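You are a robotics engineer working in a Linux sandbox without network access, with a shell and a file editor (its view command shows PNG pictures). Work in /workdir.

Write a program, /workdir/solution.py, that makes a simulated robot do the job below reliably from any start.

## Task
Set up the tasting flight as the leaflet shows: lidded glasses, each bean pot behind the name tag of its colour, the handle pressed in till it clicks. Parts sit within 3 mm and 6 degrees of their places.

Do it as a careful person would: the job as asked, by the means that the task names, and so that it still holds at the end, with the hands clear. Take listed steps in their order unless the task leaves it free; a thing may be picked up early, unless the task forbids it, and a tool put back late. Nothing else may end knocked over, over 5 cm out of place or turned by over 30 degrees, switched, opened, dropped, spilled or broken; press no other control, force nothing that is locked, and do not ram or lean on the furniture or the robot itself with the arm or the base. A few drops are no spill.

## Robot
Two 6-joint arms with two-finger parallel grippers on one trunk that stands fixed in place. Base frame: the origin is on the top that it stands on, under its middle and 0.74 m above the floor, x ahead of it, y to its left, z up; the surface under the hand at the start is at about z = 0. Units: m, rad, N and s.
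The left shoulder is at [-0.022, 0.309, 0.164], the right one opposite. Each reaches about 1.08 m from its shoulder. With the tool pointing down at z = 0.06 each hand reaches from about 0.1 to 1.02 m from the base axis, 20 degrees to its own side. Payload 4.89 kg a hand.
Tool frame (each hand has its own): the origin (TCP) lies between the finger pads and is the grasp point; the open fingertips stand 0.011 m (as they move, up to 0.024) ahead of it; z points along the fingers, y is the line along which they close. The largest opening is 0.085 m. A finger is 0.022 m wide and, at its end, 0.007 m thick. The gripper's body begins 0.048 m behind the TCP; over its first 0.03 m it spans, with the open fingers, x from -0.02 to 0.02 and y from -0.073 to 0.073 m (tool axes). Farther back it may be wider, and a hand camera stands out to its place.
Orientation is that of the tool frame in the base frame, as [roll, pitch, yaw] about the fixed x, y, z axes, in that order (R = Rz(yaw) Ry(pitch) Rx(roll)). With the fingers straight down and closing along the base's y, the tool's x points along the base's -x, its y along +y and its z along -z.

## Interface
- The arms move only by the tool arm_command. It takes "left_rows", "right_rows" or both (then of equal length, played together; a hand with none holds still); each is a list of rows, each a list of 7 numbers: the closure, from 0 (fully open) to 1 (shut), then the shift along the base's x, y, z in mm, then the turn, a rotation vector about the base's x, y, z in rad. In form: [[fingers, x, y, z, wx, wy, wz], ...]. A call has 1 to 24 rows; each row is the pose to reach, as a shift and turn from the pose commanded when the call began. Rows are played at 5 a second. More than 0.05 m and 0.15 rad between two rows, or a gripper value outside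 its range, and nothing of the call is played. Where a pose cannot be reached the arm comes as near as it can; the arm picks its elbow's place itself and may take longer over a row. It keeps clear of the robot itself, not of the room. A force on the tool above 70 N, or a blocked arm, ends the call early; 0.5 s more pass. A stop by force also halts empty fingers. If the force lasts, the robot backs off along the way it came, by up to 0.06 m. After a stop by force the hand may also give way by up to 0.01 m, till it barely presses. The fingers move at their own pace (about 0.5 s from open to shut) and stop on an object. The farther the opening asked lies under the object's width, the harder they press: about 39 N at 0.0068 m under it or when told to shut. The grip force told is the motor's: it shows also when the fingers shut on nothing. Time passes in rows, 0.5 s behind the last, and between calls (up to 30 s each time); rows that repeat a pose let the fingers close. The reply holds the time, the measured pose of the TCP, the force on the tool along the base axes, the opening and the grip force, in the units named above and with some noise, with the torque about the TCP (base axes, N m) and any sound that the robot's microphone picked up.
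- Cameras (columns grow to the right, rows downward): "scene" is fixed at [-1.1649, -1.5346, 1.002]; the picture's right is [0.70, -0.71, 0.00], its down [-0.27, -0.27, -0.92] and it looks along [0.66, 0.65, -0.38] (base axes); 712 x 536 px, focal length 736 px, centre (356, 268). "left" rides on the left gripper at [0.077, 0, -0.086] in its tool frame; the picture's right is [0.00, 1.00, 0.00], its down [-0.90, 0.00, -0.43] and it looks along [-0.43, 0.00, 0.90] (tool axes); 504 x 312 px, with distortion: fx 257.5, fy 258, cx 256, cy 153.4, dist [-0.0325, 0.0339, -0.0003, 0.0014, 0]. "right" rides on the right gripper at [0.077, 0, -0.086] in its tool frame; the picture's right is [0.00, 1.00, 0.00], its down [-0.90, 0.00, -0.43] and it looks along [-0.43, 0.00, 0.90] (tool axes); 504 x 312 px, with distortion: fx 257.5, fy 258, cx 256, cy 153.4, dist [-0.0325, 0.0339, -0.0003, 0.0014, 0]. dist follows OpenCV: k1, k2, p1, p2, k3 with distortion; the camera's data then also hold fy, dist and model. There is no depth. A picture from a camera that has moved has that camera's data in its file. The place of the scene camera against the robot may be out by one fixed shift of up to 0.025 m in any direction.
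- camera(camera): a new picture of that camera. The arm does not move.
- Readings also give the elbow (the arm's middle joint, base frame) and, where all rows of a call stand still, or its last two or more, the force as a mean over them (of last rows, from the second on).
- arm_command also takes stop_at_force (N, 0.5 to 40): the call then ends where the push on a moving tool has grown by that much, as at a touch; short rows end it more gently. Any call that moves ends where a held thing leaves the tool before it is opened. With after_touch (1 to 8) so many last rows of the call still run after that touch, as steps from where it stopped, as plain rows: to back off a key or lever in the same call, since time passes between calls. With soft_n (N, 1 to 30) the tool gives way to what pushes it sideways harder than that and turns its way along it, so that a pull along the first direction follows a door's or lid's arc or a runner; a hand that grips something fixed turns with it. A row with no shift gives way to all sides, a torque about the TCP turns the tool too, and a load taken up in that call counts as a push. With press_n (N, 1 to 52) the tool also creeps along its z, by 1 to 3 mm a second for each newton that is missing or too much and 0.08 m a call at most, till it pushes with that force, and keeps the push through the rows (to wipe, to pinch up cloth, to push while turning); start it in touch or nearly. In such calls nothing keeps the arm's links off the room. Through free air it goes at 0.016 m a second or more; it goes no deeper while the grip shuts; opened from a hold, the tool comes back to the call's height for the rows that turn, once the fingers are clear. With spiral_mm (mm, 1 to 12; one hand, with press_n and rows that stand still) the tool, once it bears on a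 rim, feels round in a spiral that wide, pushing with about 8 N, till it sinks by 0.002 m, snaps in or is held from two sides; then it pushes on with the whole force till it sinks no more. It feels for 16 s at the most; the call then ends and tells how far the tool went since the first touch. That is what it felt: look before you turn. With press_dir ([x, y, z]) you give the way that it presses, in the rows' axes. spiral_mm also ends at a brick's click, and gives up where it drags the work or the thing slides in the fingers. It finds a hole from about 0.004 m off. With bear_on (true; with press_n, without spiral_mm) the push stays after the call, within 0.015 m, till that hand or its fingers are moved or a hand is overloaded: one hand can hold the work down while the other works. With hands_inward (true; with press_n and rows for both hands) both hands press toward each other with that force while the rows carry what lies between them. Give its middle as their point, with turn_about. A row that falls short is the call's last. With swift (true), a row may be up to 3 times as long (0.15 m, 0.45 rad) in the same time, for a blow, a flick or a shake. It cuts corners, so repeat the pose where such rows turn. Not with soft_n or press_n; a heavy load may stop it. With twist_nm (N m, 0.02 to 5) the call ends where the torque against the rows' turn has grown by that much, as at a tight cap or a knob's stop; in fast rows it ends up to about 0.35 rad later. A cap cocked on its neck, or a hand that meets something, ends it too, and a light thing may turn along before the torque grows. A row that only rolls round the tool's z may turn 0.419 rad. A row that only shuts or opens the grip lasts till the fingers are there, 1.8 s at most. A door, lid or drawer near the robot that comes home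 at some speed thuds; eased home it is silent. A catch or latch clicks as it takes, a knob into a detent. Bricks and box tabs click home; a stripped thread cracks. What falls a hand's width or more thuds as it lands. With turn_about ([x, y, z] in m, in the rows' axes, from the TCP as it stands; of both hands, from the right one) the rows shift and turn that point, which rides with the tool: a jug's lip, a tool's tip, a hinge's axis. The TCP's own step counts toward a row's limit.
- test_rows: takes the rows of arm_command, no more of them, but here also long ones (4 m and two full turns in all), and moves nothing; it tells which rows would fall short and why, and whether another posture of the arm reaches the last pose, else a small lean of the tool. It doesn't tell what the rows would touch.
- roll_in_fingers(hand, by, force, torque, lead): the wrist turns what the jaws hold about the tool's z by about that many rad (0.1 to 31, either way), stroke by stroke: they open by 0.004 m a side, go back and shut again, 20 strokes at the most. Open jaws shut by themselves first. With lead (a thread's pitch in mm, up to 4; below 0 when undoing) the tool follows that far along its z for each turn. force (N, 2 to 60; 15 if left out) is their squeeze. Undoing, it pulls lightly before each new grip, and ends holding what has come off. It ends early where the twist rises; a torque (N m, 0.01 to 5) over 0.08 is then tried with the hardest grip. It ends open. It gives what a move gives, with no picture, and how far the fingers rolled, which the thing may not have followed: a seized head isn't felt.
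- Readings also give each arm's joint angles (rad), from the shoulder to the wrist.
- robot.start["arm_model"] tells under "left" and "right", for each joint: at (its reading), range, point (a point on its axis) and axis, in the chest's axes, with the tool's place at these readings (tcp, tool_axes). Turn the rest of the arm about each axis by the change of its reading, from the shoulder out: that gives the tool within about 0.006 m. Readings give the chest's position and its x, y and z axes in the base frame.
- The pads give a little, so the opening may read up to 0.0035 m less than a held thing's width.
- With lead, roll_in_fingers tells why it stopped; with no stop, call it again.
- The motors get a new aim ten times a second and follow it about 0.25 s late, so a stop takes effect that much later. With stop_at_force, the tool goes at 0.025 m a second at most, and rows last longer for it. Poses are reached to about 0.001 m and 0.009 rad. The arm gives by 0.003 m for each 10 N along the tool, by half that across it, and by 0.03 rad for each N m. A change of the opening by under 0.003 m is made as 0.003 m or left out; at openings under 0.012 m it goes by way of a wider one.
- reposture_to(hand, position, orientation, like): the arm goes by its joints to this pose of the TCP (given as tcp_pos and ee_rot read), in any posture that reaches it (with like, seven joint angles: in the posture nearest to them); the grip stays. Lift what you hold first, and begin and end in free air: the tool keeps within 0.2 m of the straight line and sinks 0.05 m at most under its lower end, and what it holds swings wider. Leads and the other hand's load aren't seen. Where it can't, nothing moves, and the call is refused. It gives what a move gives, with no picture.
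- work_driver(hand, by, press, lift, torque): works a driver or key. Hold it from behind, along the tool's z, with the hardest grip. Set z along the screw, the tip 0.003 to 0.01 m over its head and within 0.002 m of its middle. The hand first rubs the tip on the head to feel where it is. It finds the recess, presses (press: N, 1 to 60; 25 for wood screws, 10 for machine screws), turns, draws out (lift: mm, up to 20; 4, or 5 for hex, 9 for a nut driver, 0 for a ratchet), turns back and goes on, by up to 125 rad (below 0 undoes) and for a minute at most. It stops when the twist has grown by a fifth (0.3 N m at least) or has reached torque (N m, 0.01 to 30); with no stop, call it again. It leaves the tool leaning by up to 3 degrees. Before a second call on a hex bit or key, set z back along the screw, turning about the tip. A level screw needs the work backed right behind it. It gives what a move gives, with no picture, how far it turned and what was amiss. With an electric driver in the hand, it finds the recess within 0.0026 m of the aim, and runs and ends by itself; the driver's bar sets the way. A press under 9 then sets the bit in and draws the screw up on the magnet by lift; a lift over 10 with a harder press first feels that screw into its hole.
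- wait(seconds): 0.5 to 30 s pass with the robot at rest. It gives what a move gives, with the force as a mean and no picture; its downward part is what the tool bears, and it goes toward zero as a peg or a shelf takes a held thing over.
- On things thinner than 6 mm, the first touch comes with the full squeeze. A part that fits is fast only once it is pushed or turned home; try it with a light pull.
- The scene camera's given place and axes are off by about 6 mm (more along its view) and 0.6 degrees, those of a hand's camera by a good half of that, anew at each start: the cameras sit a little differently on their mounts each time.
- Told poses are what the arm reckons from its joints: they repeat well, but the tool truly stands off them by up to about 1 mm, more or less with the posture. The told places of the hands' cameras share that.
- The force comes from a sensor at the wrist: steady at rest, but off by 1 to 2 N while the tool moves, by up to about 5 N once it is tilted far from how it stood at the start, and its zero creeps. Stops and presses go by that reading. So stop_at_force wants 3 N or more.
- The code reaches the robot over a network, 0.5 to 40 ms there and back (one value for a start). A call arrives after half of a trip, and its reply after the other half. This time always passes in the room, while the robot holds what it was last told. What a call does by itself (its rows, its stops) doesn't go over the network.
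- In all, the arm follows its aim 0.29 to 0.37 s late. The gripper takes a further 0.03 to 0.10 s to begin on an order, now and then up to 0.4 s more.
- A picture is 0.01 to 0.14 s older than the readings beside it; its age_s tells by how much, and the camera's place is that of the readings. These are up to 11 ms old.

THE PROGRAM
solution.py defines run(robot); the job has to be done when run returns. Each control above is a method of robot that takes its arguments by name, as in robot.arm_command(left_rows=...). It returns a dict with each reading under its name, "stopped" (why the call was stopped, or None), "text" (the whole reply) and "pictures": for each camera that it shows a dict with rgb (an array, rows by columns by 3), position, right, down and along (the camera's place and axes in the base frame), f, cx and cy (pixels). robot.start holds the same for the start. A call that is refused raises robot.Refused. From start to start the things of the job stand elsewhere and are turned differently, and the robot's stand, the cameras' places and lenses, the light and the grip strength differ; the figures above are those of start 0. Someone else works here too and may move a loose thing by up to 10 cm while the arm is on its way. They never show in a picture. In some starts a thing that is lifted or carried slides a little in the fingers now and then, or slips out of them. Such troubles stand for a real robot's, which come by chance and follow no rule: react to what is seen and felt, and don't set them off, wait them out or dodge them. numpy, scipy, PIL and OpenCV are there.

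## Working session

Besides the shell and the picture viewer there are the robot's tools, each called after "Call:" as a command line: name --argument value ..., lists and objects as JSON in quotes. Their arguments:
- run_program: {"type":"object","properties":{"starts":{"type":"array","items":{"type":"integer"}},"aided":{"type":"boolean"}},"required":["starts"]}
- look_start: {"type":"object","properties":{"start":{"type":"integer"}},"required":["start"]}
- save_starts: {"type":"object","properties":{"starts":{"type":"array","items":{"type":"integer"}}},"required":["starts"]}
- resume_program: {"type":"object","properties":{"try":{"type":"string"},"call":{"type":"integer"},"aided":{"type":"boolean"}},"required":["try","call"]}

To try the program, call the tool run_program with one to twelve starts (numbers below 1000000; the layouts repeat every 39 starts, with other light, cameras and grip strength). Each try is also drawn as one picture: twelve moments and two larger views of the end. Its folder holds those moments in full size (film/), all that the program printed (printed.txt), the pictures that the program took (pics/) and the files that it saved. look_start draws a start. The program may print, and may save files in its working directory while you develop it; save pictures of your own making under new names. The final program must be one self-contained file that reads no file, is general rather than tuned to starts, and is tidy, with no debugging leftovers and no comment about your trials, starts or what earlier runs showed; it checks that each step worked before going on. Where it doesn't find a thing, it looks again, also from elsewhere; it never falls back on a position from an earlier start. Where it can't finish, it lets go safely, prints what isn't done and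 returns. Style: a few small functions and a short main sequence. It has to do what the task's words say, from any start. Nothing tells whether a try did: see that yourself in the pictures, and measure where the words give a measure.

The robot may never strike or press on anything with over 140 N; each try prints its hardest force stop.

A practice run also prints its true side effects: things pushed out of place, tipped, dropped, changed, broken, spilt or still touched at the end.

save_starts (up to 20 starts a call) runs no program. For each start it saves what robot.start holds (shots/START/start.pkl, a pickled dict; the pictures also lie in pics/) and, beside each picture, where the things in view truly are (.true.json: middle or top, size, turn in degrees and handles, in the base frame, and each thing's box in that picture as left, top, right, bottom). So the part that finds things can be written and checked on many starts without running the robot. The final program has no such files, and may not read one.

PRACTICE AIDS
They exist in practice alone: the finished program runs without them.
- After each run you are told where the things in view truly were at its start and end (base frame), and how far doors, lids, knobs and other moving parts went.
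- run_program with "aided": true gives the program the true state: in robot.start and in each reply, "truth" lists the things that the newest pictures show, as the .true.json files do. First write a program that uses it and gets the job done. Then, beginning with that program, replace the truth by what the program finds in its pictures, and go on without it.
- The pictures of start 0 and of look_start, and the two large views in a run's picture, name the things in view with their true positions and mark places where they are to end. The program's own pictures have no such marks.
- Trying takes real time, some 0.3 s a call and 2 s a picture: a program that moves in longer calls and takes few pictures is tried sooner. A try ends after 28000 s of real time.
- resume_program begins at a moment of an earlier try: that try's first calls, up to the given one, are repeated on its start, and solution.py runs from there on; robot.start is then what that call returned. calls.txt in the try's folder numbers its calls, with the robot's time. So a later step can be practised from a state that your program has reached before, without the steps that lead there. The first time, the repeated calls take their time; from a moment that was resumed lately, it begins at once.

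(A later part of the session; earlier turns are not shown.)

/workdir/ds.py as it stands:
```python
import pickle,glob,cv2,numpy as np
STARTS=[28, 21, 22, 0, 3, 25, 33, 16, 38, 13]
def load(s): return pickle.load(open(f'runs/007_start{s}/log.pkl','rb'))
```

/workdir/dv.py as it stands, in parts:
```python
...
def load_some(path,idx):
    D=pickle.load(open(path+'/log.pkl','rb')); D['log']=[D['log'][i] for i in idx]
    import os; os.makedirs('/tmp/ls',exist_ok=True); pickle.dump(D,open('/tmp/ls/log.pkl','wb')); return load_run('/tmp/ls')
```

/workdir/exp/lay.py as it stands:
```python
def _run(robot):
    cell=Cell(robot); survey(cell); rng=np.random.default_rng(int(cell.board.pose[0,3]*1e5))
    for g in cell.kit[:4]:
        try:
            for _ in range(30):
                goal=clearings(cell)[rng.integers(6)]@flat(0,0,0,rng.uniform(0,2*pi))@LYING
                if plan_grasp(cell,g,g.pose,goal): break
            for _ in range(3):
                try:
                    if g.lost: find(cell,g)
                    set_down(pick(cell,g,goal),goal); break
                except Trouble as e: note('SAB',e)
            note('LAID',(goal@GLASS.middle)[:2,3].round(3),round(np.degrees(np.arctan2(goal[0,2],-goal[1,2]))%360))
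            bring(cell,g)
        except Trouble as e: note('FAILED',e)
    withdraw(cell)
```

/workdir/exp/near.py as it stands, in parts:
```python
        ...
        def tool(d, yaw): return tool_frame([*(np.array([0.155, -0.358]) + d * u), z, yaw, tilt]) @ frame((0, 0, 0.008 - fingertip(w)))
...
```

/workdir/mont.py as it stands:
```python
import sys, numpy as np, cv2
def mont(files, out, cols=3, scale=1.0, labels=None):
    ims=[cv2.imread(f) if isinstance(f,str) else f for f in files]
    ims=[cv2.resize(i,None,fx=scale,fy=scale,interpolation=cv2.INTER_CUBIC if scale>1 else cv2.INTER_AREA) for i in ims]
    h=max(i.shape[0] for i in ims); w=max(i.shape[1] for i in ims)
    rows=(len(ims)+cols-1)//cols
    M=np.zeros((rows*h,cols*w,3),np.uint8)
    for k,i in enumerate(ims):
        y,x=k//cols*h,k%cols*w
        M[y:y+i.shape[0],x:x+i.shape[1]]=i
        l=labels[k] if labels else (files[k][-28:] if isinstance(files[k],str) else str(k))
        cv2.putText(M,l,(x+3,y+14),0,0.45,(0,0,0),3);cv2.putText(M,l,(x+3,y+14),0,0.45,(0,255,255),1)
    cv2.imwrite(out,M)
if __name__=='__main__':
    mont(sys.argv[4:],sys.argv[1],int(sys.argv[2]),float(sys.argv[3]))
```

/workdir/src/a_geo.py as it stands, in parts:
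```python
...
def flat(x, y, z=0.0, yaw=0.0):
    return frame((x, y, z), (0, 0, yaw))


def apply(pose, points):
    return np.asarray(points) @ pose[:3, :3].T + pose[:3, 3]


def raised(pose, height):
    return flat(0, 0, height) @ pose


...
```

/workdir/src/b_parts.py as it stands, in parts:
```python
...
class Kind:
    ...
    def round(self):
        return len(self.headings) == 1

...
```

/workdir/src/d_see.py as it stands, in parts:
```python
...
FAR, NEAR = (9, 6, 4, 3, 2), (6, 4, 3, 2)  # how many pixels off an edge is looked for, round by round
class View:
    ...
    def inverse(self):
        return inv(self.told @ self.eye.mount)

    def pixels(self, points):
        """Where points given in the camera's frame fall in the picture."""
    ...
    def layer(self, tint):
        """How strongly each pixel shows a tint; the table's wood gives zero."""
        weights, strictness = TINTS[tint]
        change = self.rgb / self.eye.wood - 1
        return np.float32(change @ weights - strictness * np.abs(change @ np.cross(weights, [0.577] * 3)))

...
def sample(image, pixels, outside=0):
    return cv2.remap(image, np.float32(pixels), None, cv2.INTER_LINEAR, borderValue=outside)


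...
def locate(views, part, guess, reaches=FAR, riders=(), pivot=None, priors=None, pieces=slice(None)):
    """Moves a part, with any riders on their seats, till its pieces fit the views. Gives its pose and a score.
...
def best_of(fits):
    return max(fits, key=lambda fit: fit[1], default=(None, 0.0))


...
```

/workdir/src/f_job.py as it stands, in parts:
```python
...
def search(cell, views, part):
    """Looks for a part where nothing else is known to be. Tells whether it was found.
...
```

View /workdir/v/a.png

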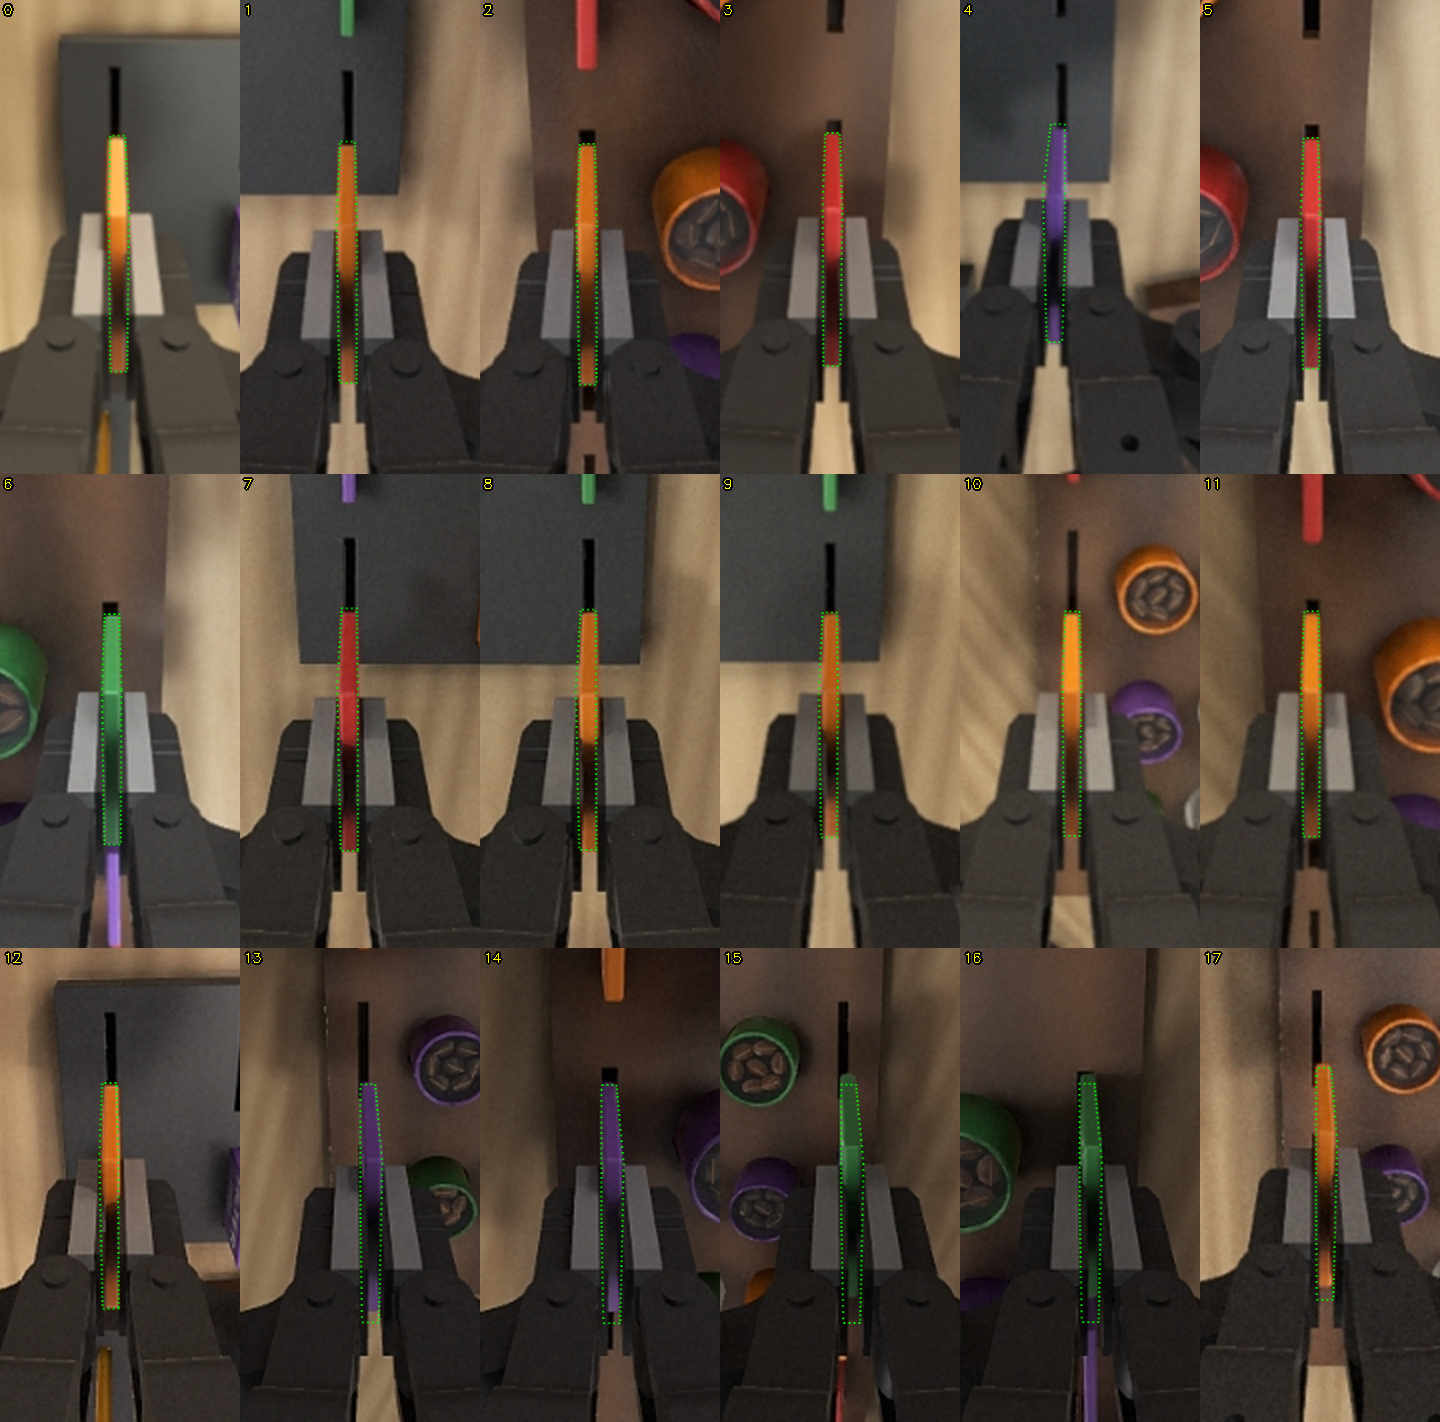

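```bash
cd /workdir && cat > t71.py <<'E'
from dv import *
import os,re
rows=[]
for run in sorted(glob.glob('runs/028*')+glob.glob('runs/030*')):
    D=pickle.load(open(run+'/log.pkl','rb')); idx=[i for i,l in enumerate(D['log']) if l['load'] in (14,15,16,17)]
    downs=[(int(re.search(r'p(\d+)',l).group(1)),float(l.split('[')[2].split(']')[0].split()[-1])) for l in open(run+'/notes.txt') if '] down [' in l]
    for i,v in zip(idx,load_some(run,idx)):
        part=v.load; yaw=np.arctan2(v.tool[0,1],-v.tool[1,1])
        if i-1 not in idx: g0=v.l['grip']
        part.pose=v.tool@g0; true=next((h for p,h in downs if i<p<=i+3),np.nan)
        def fit(slide, play,reach):
            pose, score = locate([v], part, raised(part.pose, -slide), reach, pivot=flat(0, 0, 0, yaw),priors=(0.0007, 0.001, play, 0, 0, 0))
            return pose, score - 3 * abs((pose - part.pose)[2, 3])
        p,s=fit(0,0,NEAR); q,m=best_of(fit(x,.003,NEAR) for x in np.arange(0,.02,.004)); d=(part.pose-q)[2,3]*1000
        # ends only
        sg=np.sign((part.pose[:3,0]@v.tool[:3,0])); sl=np.arange(-.002,.02,.0005); L=v.layer(part.tint)
        E=np.array([[apply(raised(p,-x-e),(sg*.022*k,0,.02-.02*k)) for x in sl] for k,e in ((1,-.003),(1,.003),(-1,.0012),(-1,-.0012))])
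        T=sample(L,v.pixels(apply(v.inverse(),E))); a,b=T[0]-T[1],T[2]-T[3]
        rows.append((true,m-s,d,sl[a.argmax()]*1000,sl[b.argmax()]*1000,sl[(a+b).argmax()]*1000))
        if true>1.5 or abs(rows[-1][-1])>2 or abs(rows[-1][-3])>2.5: print(run[5:],i,part,np.round(rows[-1],2))
R=np.array(rows); k=R[:,0]<1.5; print(k.sum(),R[k].mean(0).round(2),R[k].std(0).round(2),R[k].max(0).round(2))
E
python3 t71.py
```

```text
028_start43 88 red tag [12.2   0.03  1.56  0.    1.    1.  ]
028_start43 89 red tag [12.2   0.03  1.27  0.    1.    1.  ]
028_start43 90 red tag [12.2   0.03  1.52  0.    1.    1.  ]
030_start50 109 green tag [10.41  0.01 -0.38 -1.    0.   -0.5 ]
030_start50 110 green tag [10.41  0.01  1.07 -1.    0.5   0.5 ]
030_start50 111 green tag [10.41  0.01 -0.25 -1.5   0.   -0.5 ]
030_start51 94 orange tag [10.61 -0.    1.25 -1.5   0.   -1.  ]
030_start51 95 orange tag [10.61  0.    0.25 -1.5   0.    0.  ]
030_start51 96 orange tag [10.61  0.01  1.13 -1.5  -1.   -1.  ]
030_start51 100 purple tag [10.5   0.01 -0.18 -1.5  -0.5  -0.5 ]
030_start51 101 purple tag [10.5   0.01  0.21 -1.    0.    0.  ]
030_start51 102 purple tag [10.5   0.01  0.06  0.5   0.    0.  ]
030_start54 91 red tag [10.21  0.01 -0.14 -1.    0.5   0.5 ]
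030_start54 92 red tag [10.21  0.    0.53 -2.    0.   -0.5 ]
030_start54 93 red tag [10.21  0.    0.57 -1.5   0.5   0.  ]
030_start56 103 purple tag [ 4.1   0.01  0.52 -1.    0.    0.  ]
030_start56 104 purple tag [4.1  0.02 3.77 0.   3.   2.5 ]
030_start56 105 purple tag [4.1  0.06 3.85 1.   3.5  3.  ]
030_start56 109 green tag [ 7.5   0.01  0.57 -1.    0.5   0.  ]
030_start56 110 green tag [7.5  0.09 9.02 6.5  8.   7.5 ]
030_start56 111 green tag [7.5  0.1  7.94 6.   7.5  7.5 ]
030_start58 111 orange tag [ 4.1   0.01  0.48 -1.5   0.    0.  ]
030_start58 112 orange tag [4.1  0.05 5.47 2.   4.5  4.  ]
030_start58 113 orange tag [4.1  0.04 5.   1.   4.   3.5 ]
030_start58 123 green tag [15.7   0.2  16.23 15.5  16.   16.  ]
030_start58 124 green tag [15.7   0.28 14.83 14.   15.5  15.  ]
030_start58 125 green tag [15.7   0.19 15.44  9.   15.   15.  ]
030_start58 126 green tag [  nan  0.13 15.49 12.5  15.   15.  ]
030_start59 92 red tag [10.6   0.02  0.58 -1.    0.5   0.  ]
030_start59 93 red tag [10.6   0.    0.38 -2.    0.   -0.5 ]
030_start59 94 red tag [10.6   0.01  1.24 -1.5   1.    0.5 ]
030_start59 110 green tag [11.1  -0.    1.56 -1.5   0.   -0.5 ]
030_start59 111 green tag [11.1   0.   -0.15 -2.    0.    0.  ]
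030_start59 112 green tag [11.1  -0.    0.09 -1.5   0.    0.  ]
204 [ 0.01  0.01  0.7  -1.08  0.03 -0.22] [0.22 0.01 2.82 0.77 0.42 0.5 ] [ 0.5   0.06 16.96  1.    1.    1.  ]
```

```bash
cd /workdir && cat build.sh && cat src/a_geo* src/b_parts* src/c_body*
```

```text
#!/bin/bash
cd /workdir
if [ "$1" = final ]; then cat src/[a-y]_*.py | grep -v 'note("' > solution.py; else cat src/[a-z]_*.py > solution.py; fi
python3 -c "import solution"
"""Sets up the tasting flight: glasses, lids, bean pots, name tags and handle, in the leaflet's order."""
import itertools
from contextlib import suppress
from dataclasses import dataclass
from functools import cached_property

import cv2
import numpy as np
from numpy import pi
from numpy.linalg import inv, norm
from scipy.spatial import ConvexHull
from scipy.spatial.transform import Rotation

# ---------------------------------------------------------------- geometry


def frame(position=(0, 0, 0), turn=(0, 0, 0)):
    """A 4x4 transform from a position and a rotation vector."""
    pose = np.eye(4)
    pose[:3, :3], pose[:3, 3] = Rotation.from_rotvec(turn).as_matrix(), position
    return pose


def flat(x, y, z=0.0, yaw=0.0):
    return frame((x, y, z), (0, 0, yaw))


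def apply(pose, points):
    return np.asarray(points) @ pose[:3, :3].T + pose[:3, 3]


def raised(pose, height):
    return flat(0, 0, height) @ pose


def turn_between(first, second):
    """The rotation vector, in the base's axes, that turns the first pose into the second."""
    return Rotation.from_matrix(second[:3, :3] @ first[:3, :3].T).as_rotvec()


def yaw_of(pose):
    return np.arctan2(pose[1, 0], pose[0, 0])


def upright(pose):
    return pose[2, 2] > 0.9


def offset(first, second):
    """The level distance between two poses."""
    return norm((first - second)[:2, 3])


def wrap(angle):
    return (angle + pi) % (2 * pi) - pi


def cylinder(diameter, low, high, x=0.0, y=0.0):
    angles = np.linspace(0, 2 * pi, 48, endpoint=False)
    return np.array([(x + diameter / 2 * np.cos(a), y + diameter / 2 * np.sin(a), z)
                     for z in {low, high} for a in angles])


def box(length, width, low, high, x=0.0, y=0.0):
    return np.array(list(itertools.product((x - length / 2, x + length / 2),
                                           (y - width / 2, y + width / 2), {low, high})))


def rod(diameter, left, right, z):
    return cylinder(diameter, left, right)[:, ::-1] + (0, 0, z)


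# ---------------------------------------------------------------- the kit (m; origins at the foot's middle)

COLOURS = ("red", "orange", "purple", "green")  # the leaflet's order, left to right from the board's front
COLUMNS = (-0.105, -0.035, 0.035, 0.105)
BOARD_TOP = 0.022
LEG, BAR = 0.163, 0.151  # how far the handle's legs are from its middle, and its bar above its feet

# How a surface differs from the table's wood: RGB weights, and how strictly the hue has to agree.
TINTS = {"dark": ((-0.6, -0.6, -0.6), 0), "clear": ((-0.71, 0, 0.71), 0), "white": ((-0.63, -0.13, 0.76), 1),
         "brass": ((0.6, 0.17, -0.77), 0), "red": ((0.81, -0.5, -0.31), 1.5), "orange": ((0.7, 0.02, -0.72), 1.5),
         "purple": ((-0.32, -0.49, 0.81), 2), "green": ((-0.59, 0.78, -0.19), 0.5)}


@dataclass(eq=False)
class Kind:
    name: str
    size: tuple  # length, width and height
    pieces: list  # convex point sets whose outlines show in a picture
    contrast: tuple  # least and most tint that it shows
    seen_at: float  # the height at which it is looked for from above
    headings: tuple = (0,)  # the yaws that it is looked for in, in degrees; one for a round thing
    hollows: tuple = ()  # pieces that lack the tint
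    rest: float = 0  # the height of its foot where it waits
    holder: float = 0  # the height of the holder that it waits in
    grip: tuple = None  # its width between the fingers, their opening before, and the height of their tips
    seat: tuple = None  # y on the board, height of the foot when seated, and how deep it goes in

    @property
    def round(self):
        return len(self.headings) == 1

    @property
    def middle(self):
        return flat(0, 0, self.size[2] / 2)

    @property
    def lying(self):
        """Its pose on its back, with its middle over the origin."""
        return frame((0, -self.size[2] / 2, self.size[1] / 2), (-pi / 2, 0, 0))

    @cached_property
    def solid(self):
        """The corners of a convex body that holds the thing."""
        length, width, height = self.size
        if self.name == "leaflet":
            return self.pieces[0]
        return cylinder(length, 0, height)[::3] if self.round else box(length, width, 0, height)

    @cached_property
    def faces(self):
        return np.unique(ConvexHull(self.solid).equations.round(5), axis=0)


RECESSES = ([cylinder(0.0488, BOARD_TOP, BOARD_TOP, x, 0.036) for x in COLUMNS]
            + [cylinder(0.0327, BOARD_TOP, BOARD_TOP, x, -0.018) for x in COLUMNS]
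            + [box(0.0448, 0.0048, BOARD_TOP, BOARD_TOP, x, -0.054) for x in COLUMNS]
            + [cylinder(0.0084, BOARD_TOP, BOARD_TOP, x, 0.036) for x in (-LEG, LEG)])
BOARD = Kind("board", (0.36, 0.14, BOARD_TOP), RECESSES, (0.2, 2), BOARD_TOP, range(0, 360, 4))
LEAFLET = Kind("leaflet", (0.42, 0.193, 0.265), [np.vstack([box(0.42, 0.193, 0, 0), box(0.42, 0, 0.265, 0.265, 0, 0.038)])],
               (0.12, 2), 0, range(-140, -40, 3))
SLAB = Kind("board", BOARD.size, [BOARD.solid], BOARD.contrast, 0, seat=(0, 0, 0))  # the board's outer edges
RACK = Kind("rack", (0.134, 0.102, 0.014), [], (), 0, range(-180, 0))
GLASS = Kind("glass", (0.048, 0.048, 0.06), [cylinder(0.0485, 0.001, 0.06)], (0.04, 0.25), 0.005,
             grip=(0.048, 0.072, 0.022), seat=(0.036, 0.012, 0.01))
LID = Kind("lid", (0.051, 0.051, 0.027), [cylinder(0.051, 0.007, 0.011)], (0.15, 2), 0.01,
           grip=(0.016, 0.04, 0.0135), seat=(0.036, 0.065, 0.007))
POT = Kind("pot", (0.032, 0.032, 0.032), [cylinder(0.032, 0, 0.032)], (0.06, 2), 0.032,
           hollows=[cylinder(0.0275, 0.0315, 0.0315)], grip=(0.032, 0.052, 0.015), seat=(-0.018, 0.013, 0.009))
TAG = Kind("tag", (0.044, 0.004, 0.04), [box(0.044, 0.004, 0, 0.04)], (0.08, 2), 0.033, range(-180, 0, 10),
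           rest=0.003, holder=0.014, grip=(0.004, 0.016, 0.021), seat=(-0.054, 0.01, 0.012))
HANDLE = Kind("handle", (0.335, 0.022, 0.162),
              [rod(0.0213, -0.0493, 0.0493, BAR), rod(0.008, -0.14, -0.05, BAR), rod(0.008, 0.05, 0.14, BAR),
               cylinder(0.008, 0.002, 0.13, -LEG), cylinder(0.008, 0.002, 0.13, LEG), cylinder(0.008, 0.002, 0.035, LEG)],
              (0.14, 2), 0.155, range(-180, 0, 3), rest=0.004, holder=0.02, grip=(0.022, 0.05, 0.135), seat=(0.036, 0.007, 0.015))

# How a glass and a tag show from above once they have tipped over, and the layers of such a glass's tint.
TIPPED = {GLASS: Kind("glass", GLASS.size, GLASS.pieces, (0.12, 0.45), 0.024),
          TAG: Kind("tag", TAG.size, [cylinder(0.046, 0, 0.004)], TAG.contrast, 0.004)}
LAYERS = ((cylinder(0.048, 0, 0.06), 0.14), (cylinder(0.043, 0.01, 0.06), 0.15), (cylinder(0.043, 0.06, 0.06), -0.11))


@dataclass(eq=False)
class Part:
    kind: Kind
    tint: str
    column: float = 0  # x of its seat on the board
    pose: np.ndarray = None  # where it was last known to be
    lost: bool = True
    seated: bool = False

    def __str__(self):
        return f"{self.tint} {self.kind.name}" if self.tint in COLOURS else self.kind.name

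    def seat(self, board_pose):
        return board_pose @ flat(self.column, *self.kind.seat[:2])

    def distance(self, points):
        """About how far points are from the thing; below zero inside it."""
        faces = self.kind.faces @ inv(self.pose)
        return (points @ faces[:, :3].T + faces[:, 3]).max(-1)

    def outlines(self, pose):
        """The pieces at a pose, less what is sunk in a holder or the board, each with the sign of its tint."""
        if not upright(pose):
            return [(apply(pose, piece), 1) for piece in self.kind.pieces]
        level = BOARD_TOP if pose[2, 3] > 0.006 else self.kind.holder * (pose[2, 3] > 0.001)
        return [(np.maximum(apply(pose, piece), (-np.inf, -np.inf, level)), sign)
                for pieces, sign in ((self.kind.pieces, 1), (self.kind.hollows, -1)) for piece in pieces]


# ---------------------------------------------------------------- the robot's body
# A stance is [x, y, z, yaw, tilt] of the TCP: fingers down, tilted about the line along which they close.

SIDES = {"left": 1, "right": -1}
WRIST, OFFSET, SHOULDER_Z, UPPER_ARM, FOREARM = 0.2421, 0.134, 0.164, 0.425, 0.392


def tool_axes(stances):
    """The tool's x, y and z axes for each stance."""
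    yaw, tilt = np.asarray(stances, float)[..., 3:4], np.asarray(stances, float)[..., 4:5]
    ahead = np.concatenate([np.cos(yaw), np.sin(yaw), 0 * yaw], -1)
    up = np.array([0, 0, 1.0])
    return np.cos(tilt) * ahead + np.sin(tilt) * up, np.cross(ahead, up), np.sin(tilt) * ahead - np.cos(tilt) * up


def tool_frame(stance):
    pose = frame(stance[:3])
    pose[:3, :3] = np.column_stack(tool_axes(stance))
    return pose


def stance_of(pose):
    return np.array([*pose[:3, 3], np.arctan2(pose[0, 1], -pose[1, 1]), np.arctan2(pose[2, 0], -pose[2, 2])])


def base_of(side):
    return np.array([0.06, 0.42 * side, SHOULDER_Z])


def to_polar(side, stances):
    """Stances as the wrist's radius, the arm's heading, height, the hand's twist and tilt."""
    stances = np.asarray(stances, float)
    x, y, _ = (stances[..., :3] - WRIST * tool_axes(stances)[2] - base_of(side)).T
    radius = np.maximum(np.hypot(x, y), OFFSET)
    heading = np.arctan2(y, x) + side * np.arcsin(OFFSET / radius)
    return np.stack([radius, heading, stances[..., 2], wrap(stances[..., 3] - pi - heading), stances[..., 4]], -1)


def from_polar(side, polar):
    radius, heading, z, twist, tilt = np.asarray(polar, float).T
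    bearing, yaw = heading - side * np.arcsin(OFFSET / radius), heading + twist + pi
    x = base_of(side)[0] + radius * np.cos(bearing) + WRIST * np.sin(tilt) * np.cos(yaw)
    y = base_of(side)[1] + radius * np.sin(bearing) + WRIST * np.sin(tilt) * np.sin(yaw)
    return np.stack([x, y, z, yaw, tilt], -1)


def fingertip(width):
    """How far the fingertips stand ahead of the TCP at an opening."""
    return np.sqrt(0.057 ** 2 - (width / 2 - 0.006) ** 2) - 0.0325


def hand_balls(width):
    """Balls [x, y, z, radius] that fill the hand, in the tool frame; the last two are the camera."""
    half, tip = width / 2, fingertip(width)
    finger = [(x, half + 0.004, tip - back, 0.0055) for x in (-0.006, 0.006) for back in (0.0045, 0.013, 0.022)]
    finger += [(0, half + 0.007, tip - 0.032, 0.012), (0, half + 0.016, tip - 0.052, 0.019),
               (0, half / 2 + 0.036, -0.066, 0.021)]
    return np.array(finger + [(x, -y, z, r) for x, y, z, r in finger]
                    + [(0, 0, -back, 0.045) for back in (0.1, 0.14, 0.19, 0.24, 0.28)]
                    + [(0.052, 0, -0.11, 0.015), (0.082, 0, -0.098, 0.023)])


def arm_balls(side, stances):
    """Balls along the upper arm, and along the forearm and wrist, for each stance."""
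    stances = np.atleast_2d(stances)
    heading, along = to_polar(side, stances)[:, 1:2], tool_axes(stances)[2]
    ahead = np.hstack([np.cos(heading), np.sin(heading), 0 * heading])
    inward = side * np.cross(ahead, [0, 0, 1])
    link = side * np.cross(inward, along)
    wrist = stances[:, :3] - WRIST * along
    knee = wrist - 0.1 * link / np.linalg.norm(link, axis=1, keepdims=True)
    shoulder = base_of(side) + OFFSET * inward
    out, up = np.sum((knee - shoulder) * ahead, 1, keepdims=True), knee[:, 2:] - SHOULDER_Z
    span = np.hypot(out, up)
    lift = np.arctan2(up, out) + np.arccos(np.clip((UPPER_ARM ** 2 + span ** 2 - FOREARM ** 2) / (2 * UPPER_ARM * span), -1, 1))
    elbow = shoulder + UPPER_ARM * (np.cos(lift) * ahead + np.sin(lift) * [0, 0, 1])

    def chain(start, end, count, radius):
        centres = np.linspace(start, end, count, axis=1)
        return np.concatenate([centres, np.full((len(stances), count, 1), radius)], 2)

    upper = np.hstack([chain(shoulder, shoulder + 0.02 * inward, 2, 0.065), chain(shoulder, elbow, 9, 0.06)])
    fore = np.hstack([chain(elbow - 0.127 * inward, knee - 0.127 * inward, 7, 0.055),
                      chain(knee - 0.127 * inward, knee, 3, 0.05)])
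    return upper, fore, span[:, 0]


def placed_balls(balls, stances):
    """Balls of the tool frame, carried to each stance."""
    stances = np.atleast_2d(stances)
    centres = stances[:, None, :3] + balls[:, :3] @ np.stack(tool_axes(stances), 1)
    return np.concatenate([centres, np.broadcast_to(balls[:, 3:], centres.shape[:2] + (1,))], 2)


BASES = np.array([(0.06, 0.42 * side, z, 0.087) for side in (1, -1) for z in (0.02, 0.07, 0.12, 0.17)])
MAST = np.array([(0, 0, 0.02, 0.052), (0, 0, 0.07, 0.036)]
                + [(x, y, 0.117, 0.014) for x in np.arange(-0.1, 0.07, 0.02) for y in (-0.012, 0.012)]
                + [(-0.2 * t, 0, 0.125 + 0.7 * t, 0.021) for t in np.linspace(0, 1, 24)])
TRUNK = np.vstack([BASES, MAST])
```

```bash
cd /workdir && cat src/d_see*
```

```text
# ---------------------------------------------------------------- seeing

CELL = 0.0025
GRID = np.stack(np.meshgrid(np.arange(-0.15, 0.9, CELL), np.arange(-0.75, 0.75, CELL)), -1)
SWELL = 0.3
FAR, NEAR = (9, 6, 4, 3, 2), (6, 4, 3, 2)  # how many pixels off an edge is looked for, round by round


class View:
    """One picture of a hand camera, and what the robot's balls and the known things cover in it."""

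    def __init__(self, eye, picture, balls, things):
        self.eye, self.load, self.told = eye, eye.load, np.eye(4)
        self.told[:3] = np.column_stack([picture[key] for key in ("right", "down", "along", "position")])
        self.focal = np.array([picture["f"], picture.get("fy", picture["f"])])
        self.centre = np.array([picture["cx"], picture["cy"]])
        self.dist = picture.get("dist", np.zeros(5))
        self.rgb = cv2.GaussianBlur(picture["rgb"].astype(np.float32), (0, 0), 0.7)
        height, width = self.rgb.shape[:2]
        rays = (np.dstack(np.meshgrid(np.arange(1, width, 3), np.arange(1, height, 3))) - self.centre) / self.focal
        rays = np.pad(rays, ((0, 0), (0, 0), (0, 1)), constant_values=1)
        centres = apply(self.inverse(), balls[:, :3])
        depth = rays / norm(rays, axis=2, keepdims=True) @ centres.T
        covered = (depth > 0) & (np.sum(centres ** 2, 1) - depth ** 2 < (balls[:, 3] + 0.004) ** 2)
        self.free = cv2.resize(np.float32(~covered.any(2)), (width, height))
        self.things = [(piece[:, 2].max(), thing, cv2.convexHull(np.int32(self.pixels(apply(self.inverse(), piece)))))
                       for thing in things for piece, _ in thing.outlines(thing.pose)]

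    def inverse(self):
        return inv(self.told @ self.eye.mount)

    def pixels(self, points):
        """Where points given in the camera's frame fall in the picture."""
        depth = np.maximum(points[..., 2], 1e-3)
        x, y = points[..., 0] / depth, points[..., 1] / depth
        k1, k2, p1, p2, k3 = self.dist
        square = np.minimum(x * x + y * y, 2)
        gain = 1 + square * (k1 + square * (k2 + square * k3)) + 2 * (p1 * y + p2 * x).clip(-0.1, 0.1)
        return (np.stack([x * gain + p2 * square, y * gain + p1 * square], -1) * self.focal + self.centre).clip(-2000, 2500)

    def layer(self, tint):
        """How strongly each pixel shows a tint; the table's wood gives zero."""
        weights, strictness = TINTS[tint]
        change = self.rgb / self.eye.wood - 1
        return np.float32(change @ weights - strictness * np.abs(change @ np.cross(weights, [0.577] * 3)))

    def cover(self, part):
        """For each pixel, the height under which other things may hide a part."""
        cover = np.zeros_like(self.free)
        for top, thing, hull in sorted(self.things, key=lambda entry: entry[0]):
            if thing is not part:
                cv2.polylines(cv2.fillConvexPoly(cover, hull, top), [hull], True, top, 5)
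        between_pads = part is self.load and part.kind is not LID
        return np.where((self.free > 0.99) | between_pads, cover, np.float32(9))


def sample(image, pixels, outside=0):
    return cv2.remap(image, np.float32(pixels), None, cv2.INTER_LINEAR, borderValue=outside)


def outline(view, pieces, cover, to_camera):
    """Points of the pieces that lie on their visible outlines, the outward normals in the picture, and the visible share."""
    points, normals = [], []
    for piece, sign in pieces:
        corners = view.pixels(apply(to_camera, piece))
        ring = cv2.convexHull(np.float32(corners), returnPoints=False)[:, 0]
        ring = np.append(ring, ring[0])
        sides = np.diff(corners[ring], axis=0)
        run = np.append(0, np.cumsum(norm(sides, axis=1) + 1e-9))
        marks = np.arange(0, run[-1], 2.5)
        points.append(np.column_stack([np.interp(marks, run, column) for column in piece[ring].T]))
        normals.append((sides / np.diff(run)[:, None])[np.searchsorted(run, marks, "right") - 1, ::-1] * (sign, -sign))
    points, normals = np.vstack(points)[:30000], np.vstack(normals)[:30000]
    shown = sample(cover, view.pixels(apply(to_camera, points))[None], 9)[0] < points[:, 2] + 0.003
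    return points[shown], normals[shown], shown.mean()


def find_edges(layer, start, normals, reach, part):
    """For each outline pixel, the nearby place where the part's tint falls off outward, and how well that shows."""
    least, most = part.kind.contrast if part.lost else (part.kind.contrast[0], np.inf)
    steps = np.arange(-reach - 1.5, reach + 1.6, 0.5)
    profile = sample(layer, start[:, None] + steps[:, None] * normals[:, None])
    fall, steps = profile[:, :-4] - profile[:, 4:], steps[2:-2]
    best = 1 + np.argmax((np.minimum(fall, 3 * least + 0.1 * fall) * (1 - 0.5 * (steps / reach) ** 2))[:, 1:-1], 1)
    before, peak, after = (fall[np.arange(len(best)), best + k] for k in (-1, 0, 1))
    shift = steps[best] + 0.25 * ((before - after) / np.minimum(before - 2 * peak + after, -1e-6)).clip(-2, 2)
    level = np.median(profile[:, :len(steps) // 2 + 2].max(1))
    return start + shift[:, None] * normals, (peak / least * 2).clip(0, 1) * (least / 2 < level < most)


def adjust(views, members, to_camera, priors, reaches):
    """Fits to_camera(values, view), which moves the members (part, outlines) as one, to their edges.

    Gives the values and the share of the outlines that the pictures bear out. One more value is fitted along
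    with them: by how many pixels blur and shade make the edges look drawn in.
    """
    values, stiffness = np.zeros(len(priors) + 1), np.diag(np.append(priors, SWELL) ** -2.0)
    cases = [(view, part, pieces, view.cover(part), view.layer(part.tint)) for view in views for part, pieces in members]
    for reach in reaches:
        found, weights, enough = [], [], 0
        for view, part, pieces, cover, layer in cases:
            points, normals, share = outline(view, pieces, cover, to_camera(values[:-1], view))
            shown = max(share / 0.6, len(points) / (150 if part.lost else 70))
            if shown > 0.15:
                start = view.pixels(apply(to_camera(values[:-1], view), points)) - values[-1] * normals
                aims, weight = find_edges(layer, start, normals, reach, part)
                found, weights, enough = found + [(view, points, normals, aims)], np.append(weights, weight), enough + shown
        if not found:
            return values[:-1], 0.0

        def misses(values):
            return np.concatenate([np.sum((view.pixels(apply(to_camera(values[:-1], view), points)) - aims) * normals, 1)
                                   for view, points, normals, aims in found]) - values[-1]

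        miss, step = misses(values), np.zeros(len(values))
        slopes = np.column_stack([(misses(values + 1e-6 * unit) - miss) / 1e-6 for unit in np.eye(len(values))])
        for scale in (reach, reach / 2, reach / 4, reach / 4):
            pull = slopes.T * weights ** 2 / (1 + ((miss + slopes @ step) / scale) ** 2) ** 2
            step = -np.linalg.solve(pull @ slopes + stiffness, pull @ miss + stiffness @ values)
        values = values + step
    return values[:-1], np.mean(weights * np.exp(-(miss + slopes @ step) ** 2 / 2)) * min(1, enough)


def locate(views, part, guess, reaches=FAR, riders=(), pivot=None, priors=None, pieces=slice(None)):
    """Moves a part, with any riders on their seats, till its pieces fit the views. Gives its pose and a score.

    The priors tell how far it may shift along and turn about each of the pivot's axes; unless given, it stays on its level.
    """
    priors = np.array(priors or (0.02, 0.02, 0, 0, 0, 0 if part.kind.round and upright(guess) else 0.5))
    pivot = flat(*apply(guess, part.kind.solid).mean(0)) if pivot is None else pivot
    inverses, back, units = {view: view.inverse() for view in views}, inv(pivot), np.eye(6)[priors > 0]

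    def motion(values):
        return pivot @ frame(*np.split(values @ units, 2)) @ back

    members = [(part, part.outlines(guess)[pieces])] + [(rider, rider.outlines(rider.seat(guess))) for rider in riders]
    values, score = adjust(views, members, lambda values, view: inverses[view] @ motion(values), priors[priors > 0], reaches)
    return motion(values) @ guess, score


def best_of(fits):
    return max(fits, key=lambda fit: fit[1], default=(None, 0.0))


def painted(pieces, cell, half):
    """The sum of the pieces' weights over a square of cells about the origin, seen from above."""
    blank = np.zeros((2 * half + 1,) * 2, np.float32)
    return sum(cv2.fillConvexPoly(blank.copy(), cv2.convexHull(np.int32(16 * (piece[:, :2] / cell + half))), weight, shift=4)
               for piece, weight in pieces)


def guesses(views, part):
    """The likeliest poses of a part, from matching its footprint with the views seen from above."""
    kind = part.kind
    plane = np.dstack([GRID, np.full(GRID.shape[:2], kind.seen_at)])
    total, seen = 0, 1e-3
    for view in views:
        pixels = view.pixels(apply(view.inverse(), plane))
        weight = sample(view.free, pixels) / norm(plane - view.told[:3, 3], axis=2) ** 4
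        total, seen = total + weight * sample(view.layer(part.tint), pixels), seen + weight
    least, most = kind.contrast
    above = np.float32(total / seen)
    above = above.clip(-least, min(8 * least, 0.6 * most)) * (cv2.dilate(cv2.blur(above, (9, 9)), np.ones((9, 9))) < 1.2 * most)
    half = int(kind.size[0] * 0.6 / CELL) + 8
    yaws, answers = np.radians(kind.headings), []
    for yaw in yaws:
        footprint = painted(part.outlines(flat(0, 0, 0, yaw)), CELL, half)
        kernel = cv2.GaussianBlur(footprint, (0, 0), 1) - cv2.GaussianBlur(footprint, (0, 0), 4)
        answers.append(cv2.filter2D(above, -1, kernel) / np.sum(kernel * footprint))
    best, turn = np.max(answers, 0), np.argmax(answers, 0)
    peaks = np.argwhere((best == cv2.dilate(best, np.ones((min(half // 2 + 3, 21),) * 2))) & (best > least / 3))
    return [flat(*GRID[i, j], kind.rest, yaws[turn[i, j]]) for i, j in sorted(peaks, key=lambda at: -best[tuple(at)])]


def match_glass(views, glass, spot):
    """Fits a glass on its side near a spot to the tint in the views; its thick foot is pale. Gives its pose and a score."""
    middle, steps = raised(spot, GLASS.lying[2, 3]), np.arange(-50, 51) / 1000
    patch = apply(middle, np.dstack([*np.meshgrid(steps, steps), np.zeros((101, 101))]))
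    postures = [flat(0, 0, 0, yaw) @ GLASS.lying for yaw in np.radians(range(0, 360, 5))]
    likeness, seen = np.zeros((len(postures), 41, 41)), 0
    for view in views:
        pixels, eye = view.pixels(apply(view.inverse(), patch)), apply(inv(middle), view.told[:3, 3])
        free = np.float32(sample(view.cover(glass), pixels, 9) == 0)
        tint, share = sample(view.layer(glass.tint), pixels).clip(0, 0.33), free[20:-20, 20:-20].mean() ** 2
        for index, posture in enumerate(postures if share > 0.2 else ()):
            rays = [(apply(raised(posture, -GLASS.lying[2, 3]), piece) - eye, weight) for piece, weight in LAYERS]
            model = cv2.blur(painted([(eye - ray * eye[2] / ray[:, 2:], weight) for ray, weight in rays], 0.001, 70), (5, 5))
            likeness[index] += share * np.nan_to_num(cv2.matchTemplate(model, tint, cv2.TM_CCOEFF_NORMED, mask=free)).clip(0, 1)
        seen += share * (share > 0.2)
    index, row, column = np.unravel_index(likeness.argmax(), likeness.shape)
    note("tipped", (likeness.max() / max(seen, 0.6)) ** 4, (likeness[(index + 33 + np.arange(7)) % 72].max() / max(seen, 0.6)) ** 4, index * 5, seen, apply(spot, (steps[70 - column], steps[70 - row], 0)))
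    return spot @ flat(steps[70 - column], steps[70 - row]) @ postures[index], (likeness.max() / max(seen, 0.6)) ** 4


def match_tag(views, tag, spot):
    """Fits a tag that lies or leans near a spot; it is printed at its top and plain at its foot. Gives its pose and a score."""
    bands = np.array([[(x, -0.002, z + rise) for x in np.linspace(-0.016, 0.016, 30) for rise in (-0.003, 0, 0.003)]
                      for z in (0.008, 0.032)])

    def fit(guess, lean):
        pose, score = locate(views, tag, guess, (14, *FAR), priors=(0.02, 0.02, 0.03 * lean, lean, lean, 0.5))
        return pose, score * (pose[2, 1] < -0.45)

    def printed(pose):
        pixels = {view: view.pixels(apply(view.inverse() @ pose, bands)) for view in views}
        return sum(np.subtract(*sample(view.layer(tag.tint), pixels[view]).mean(1)) / norm((view.told - pose)[:3, 3]) ** 4
                   for view in views if sample(view.cover(tag), pixels[view], 9).max() == 0)

    pose, _ = best_of(fit(spot @ flat(0, 0, 0, yaw) @ TAG.lying, lean) for yaw in np.arange(8) * pi / 8 for lean in (0, 0.4))
    pose = max((pose @ TAG.middle @ frame(turn=(0, turn, 0)) @ inv(TAG.middle) for turn in np.arange(4) * pi / 2), key=printed)
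    level = fit(flat(*(pose @ TAG.middle)[:2, 3], spot[2, 3], yaw_of(pose)) @ TAG.lying, 0)
    leaning = fit(pose, 0.4)
    if level[1]: note("fallen", level[1], leaning[1], (leaning[0] @ TAG.middle)[:3, 3], leaning[0][2, :3], yaw_of(level[0]))
    return level if level[1] > leaning[1] - 0.08 else leaning


def match_tipped(views, part, spot):
    return (match_glass if part.kind is GLASS else match_tag)(views, part, spot)


def calibrate(views, board):
    """Finds how one camera sits on its hand, and with it the board, from views with the hand turned."""
    eye, back = views[0].eye, inv(board.pose)
    inverses = {view: view.inverse() for view in views}

    def to_camera(values, view):
        return frame(values[3:6], values[6:]) @ inverses[view] @ board.pose @ flat(*values[:2], 0, values[2]) @ back

    priors = [0.02, 0.02, 0.1] + [0.005] * 3 + [0.01] * 3
    values, score = adjust(views, [(board, board.outlines(board.pose))], to_camera, priors, (12, *FAR, 2))
    eye.mount = eye.mount @ inv(frame(values[3:6], values[6:]))
    board.pose = board.pose @ flat(*values[:2], 0, values[2])
    return score
```

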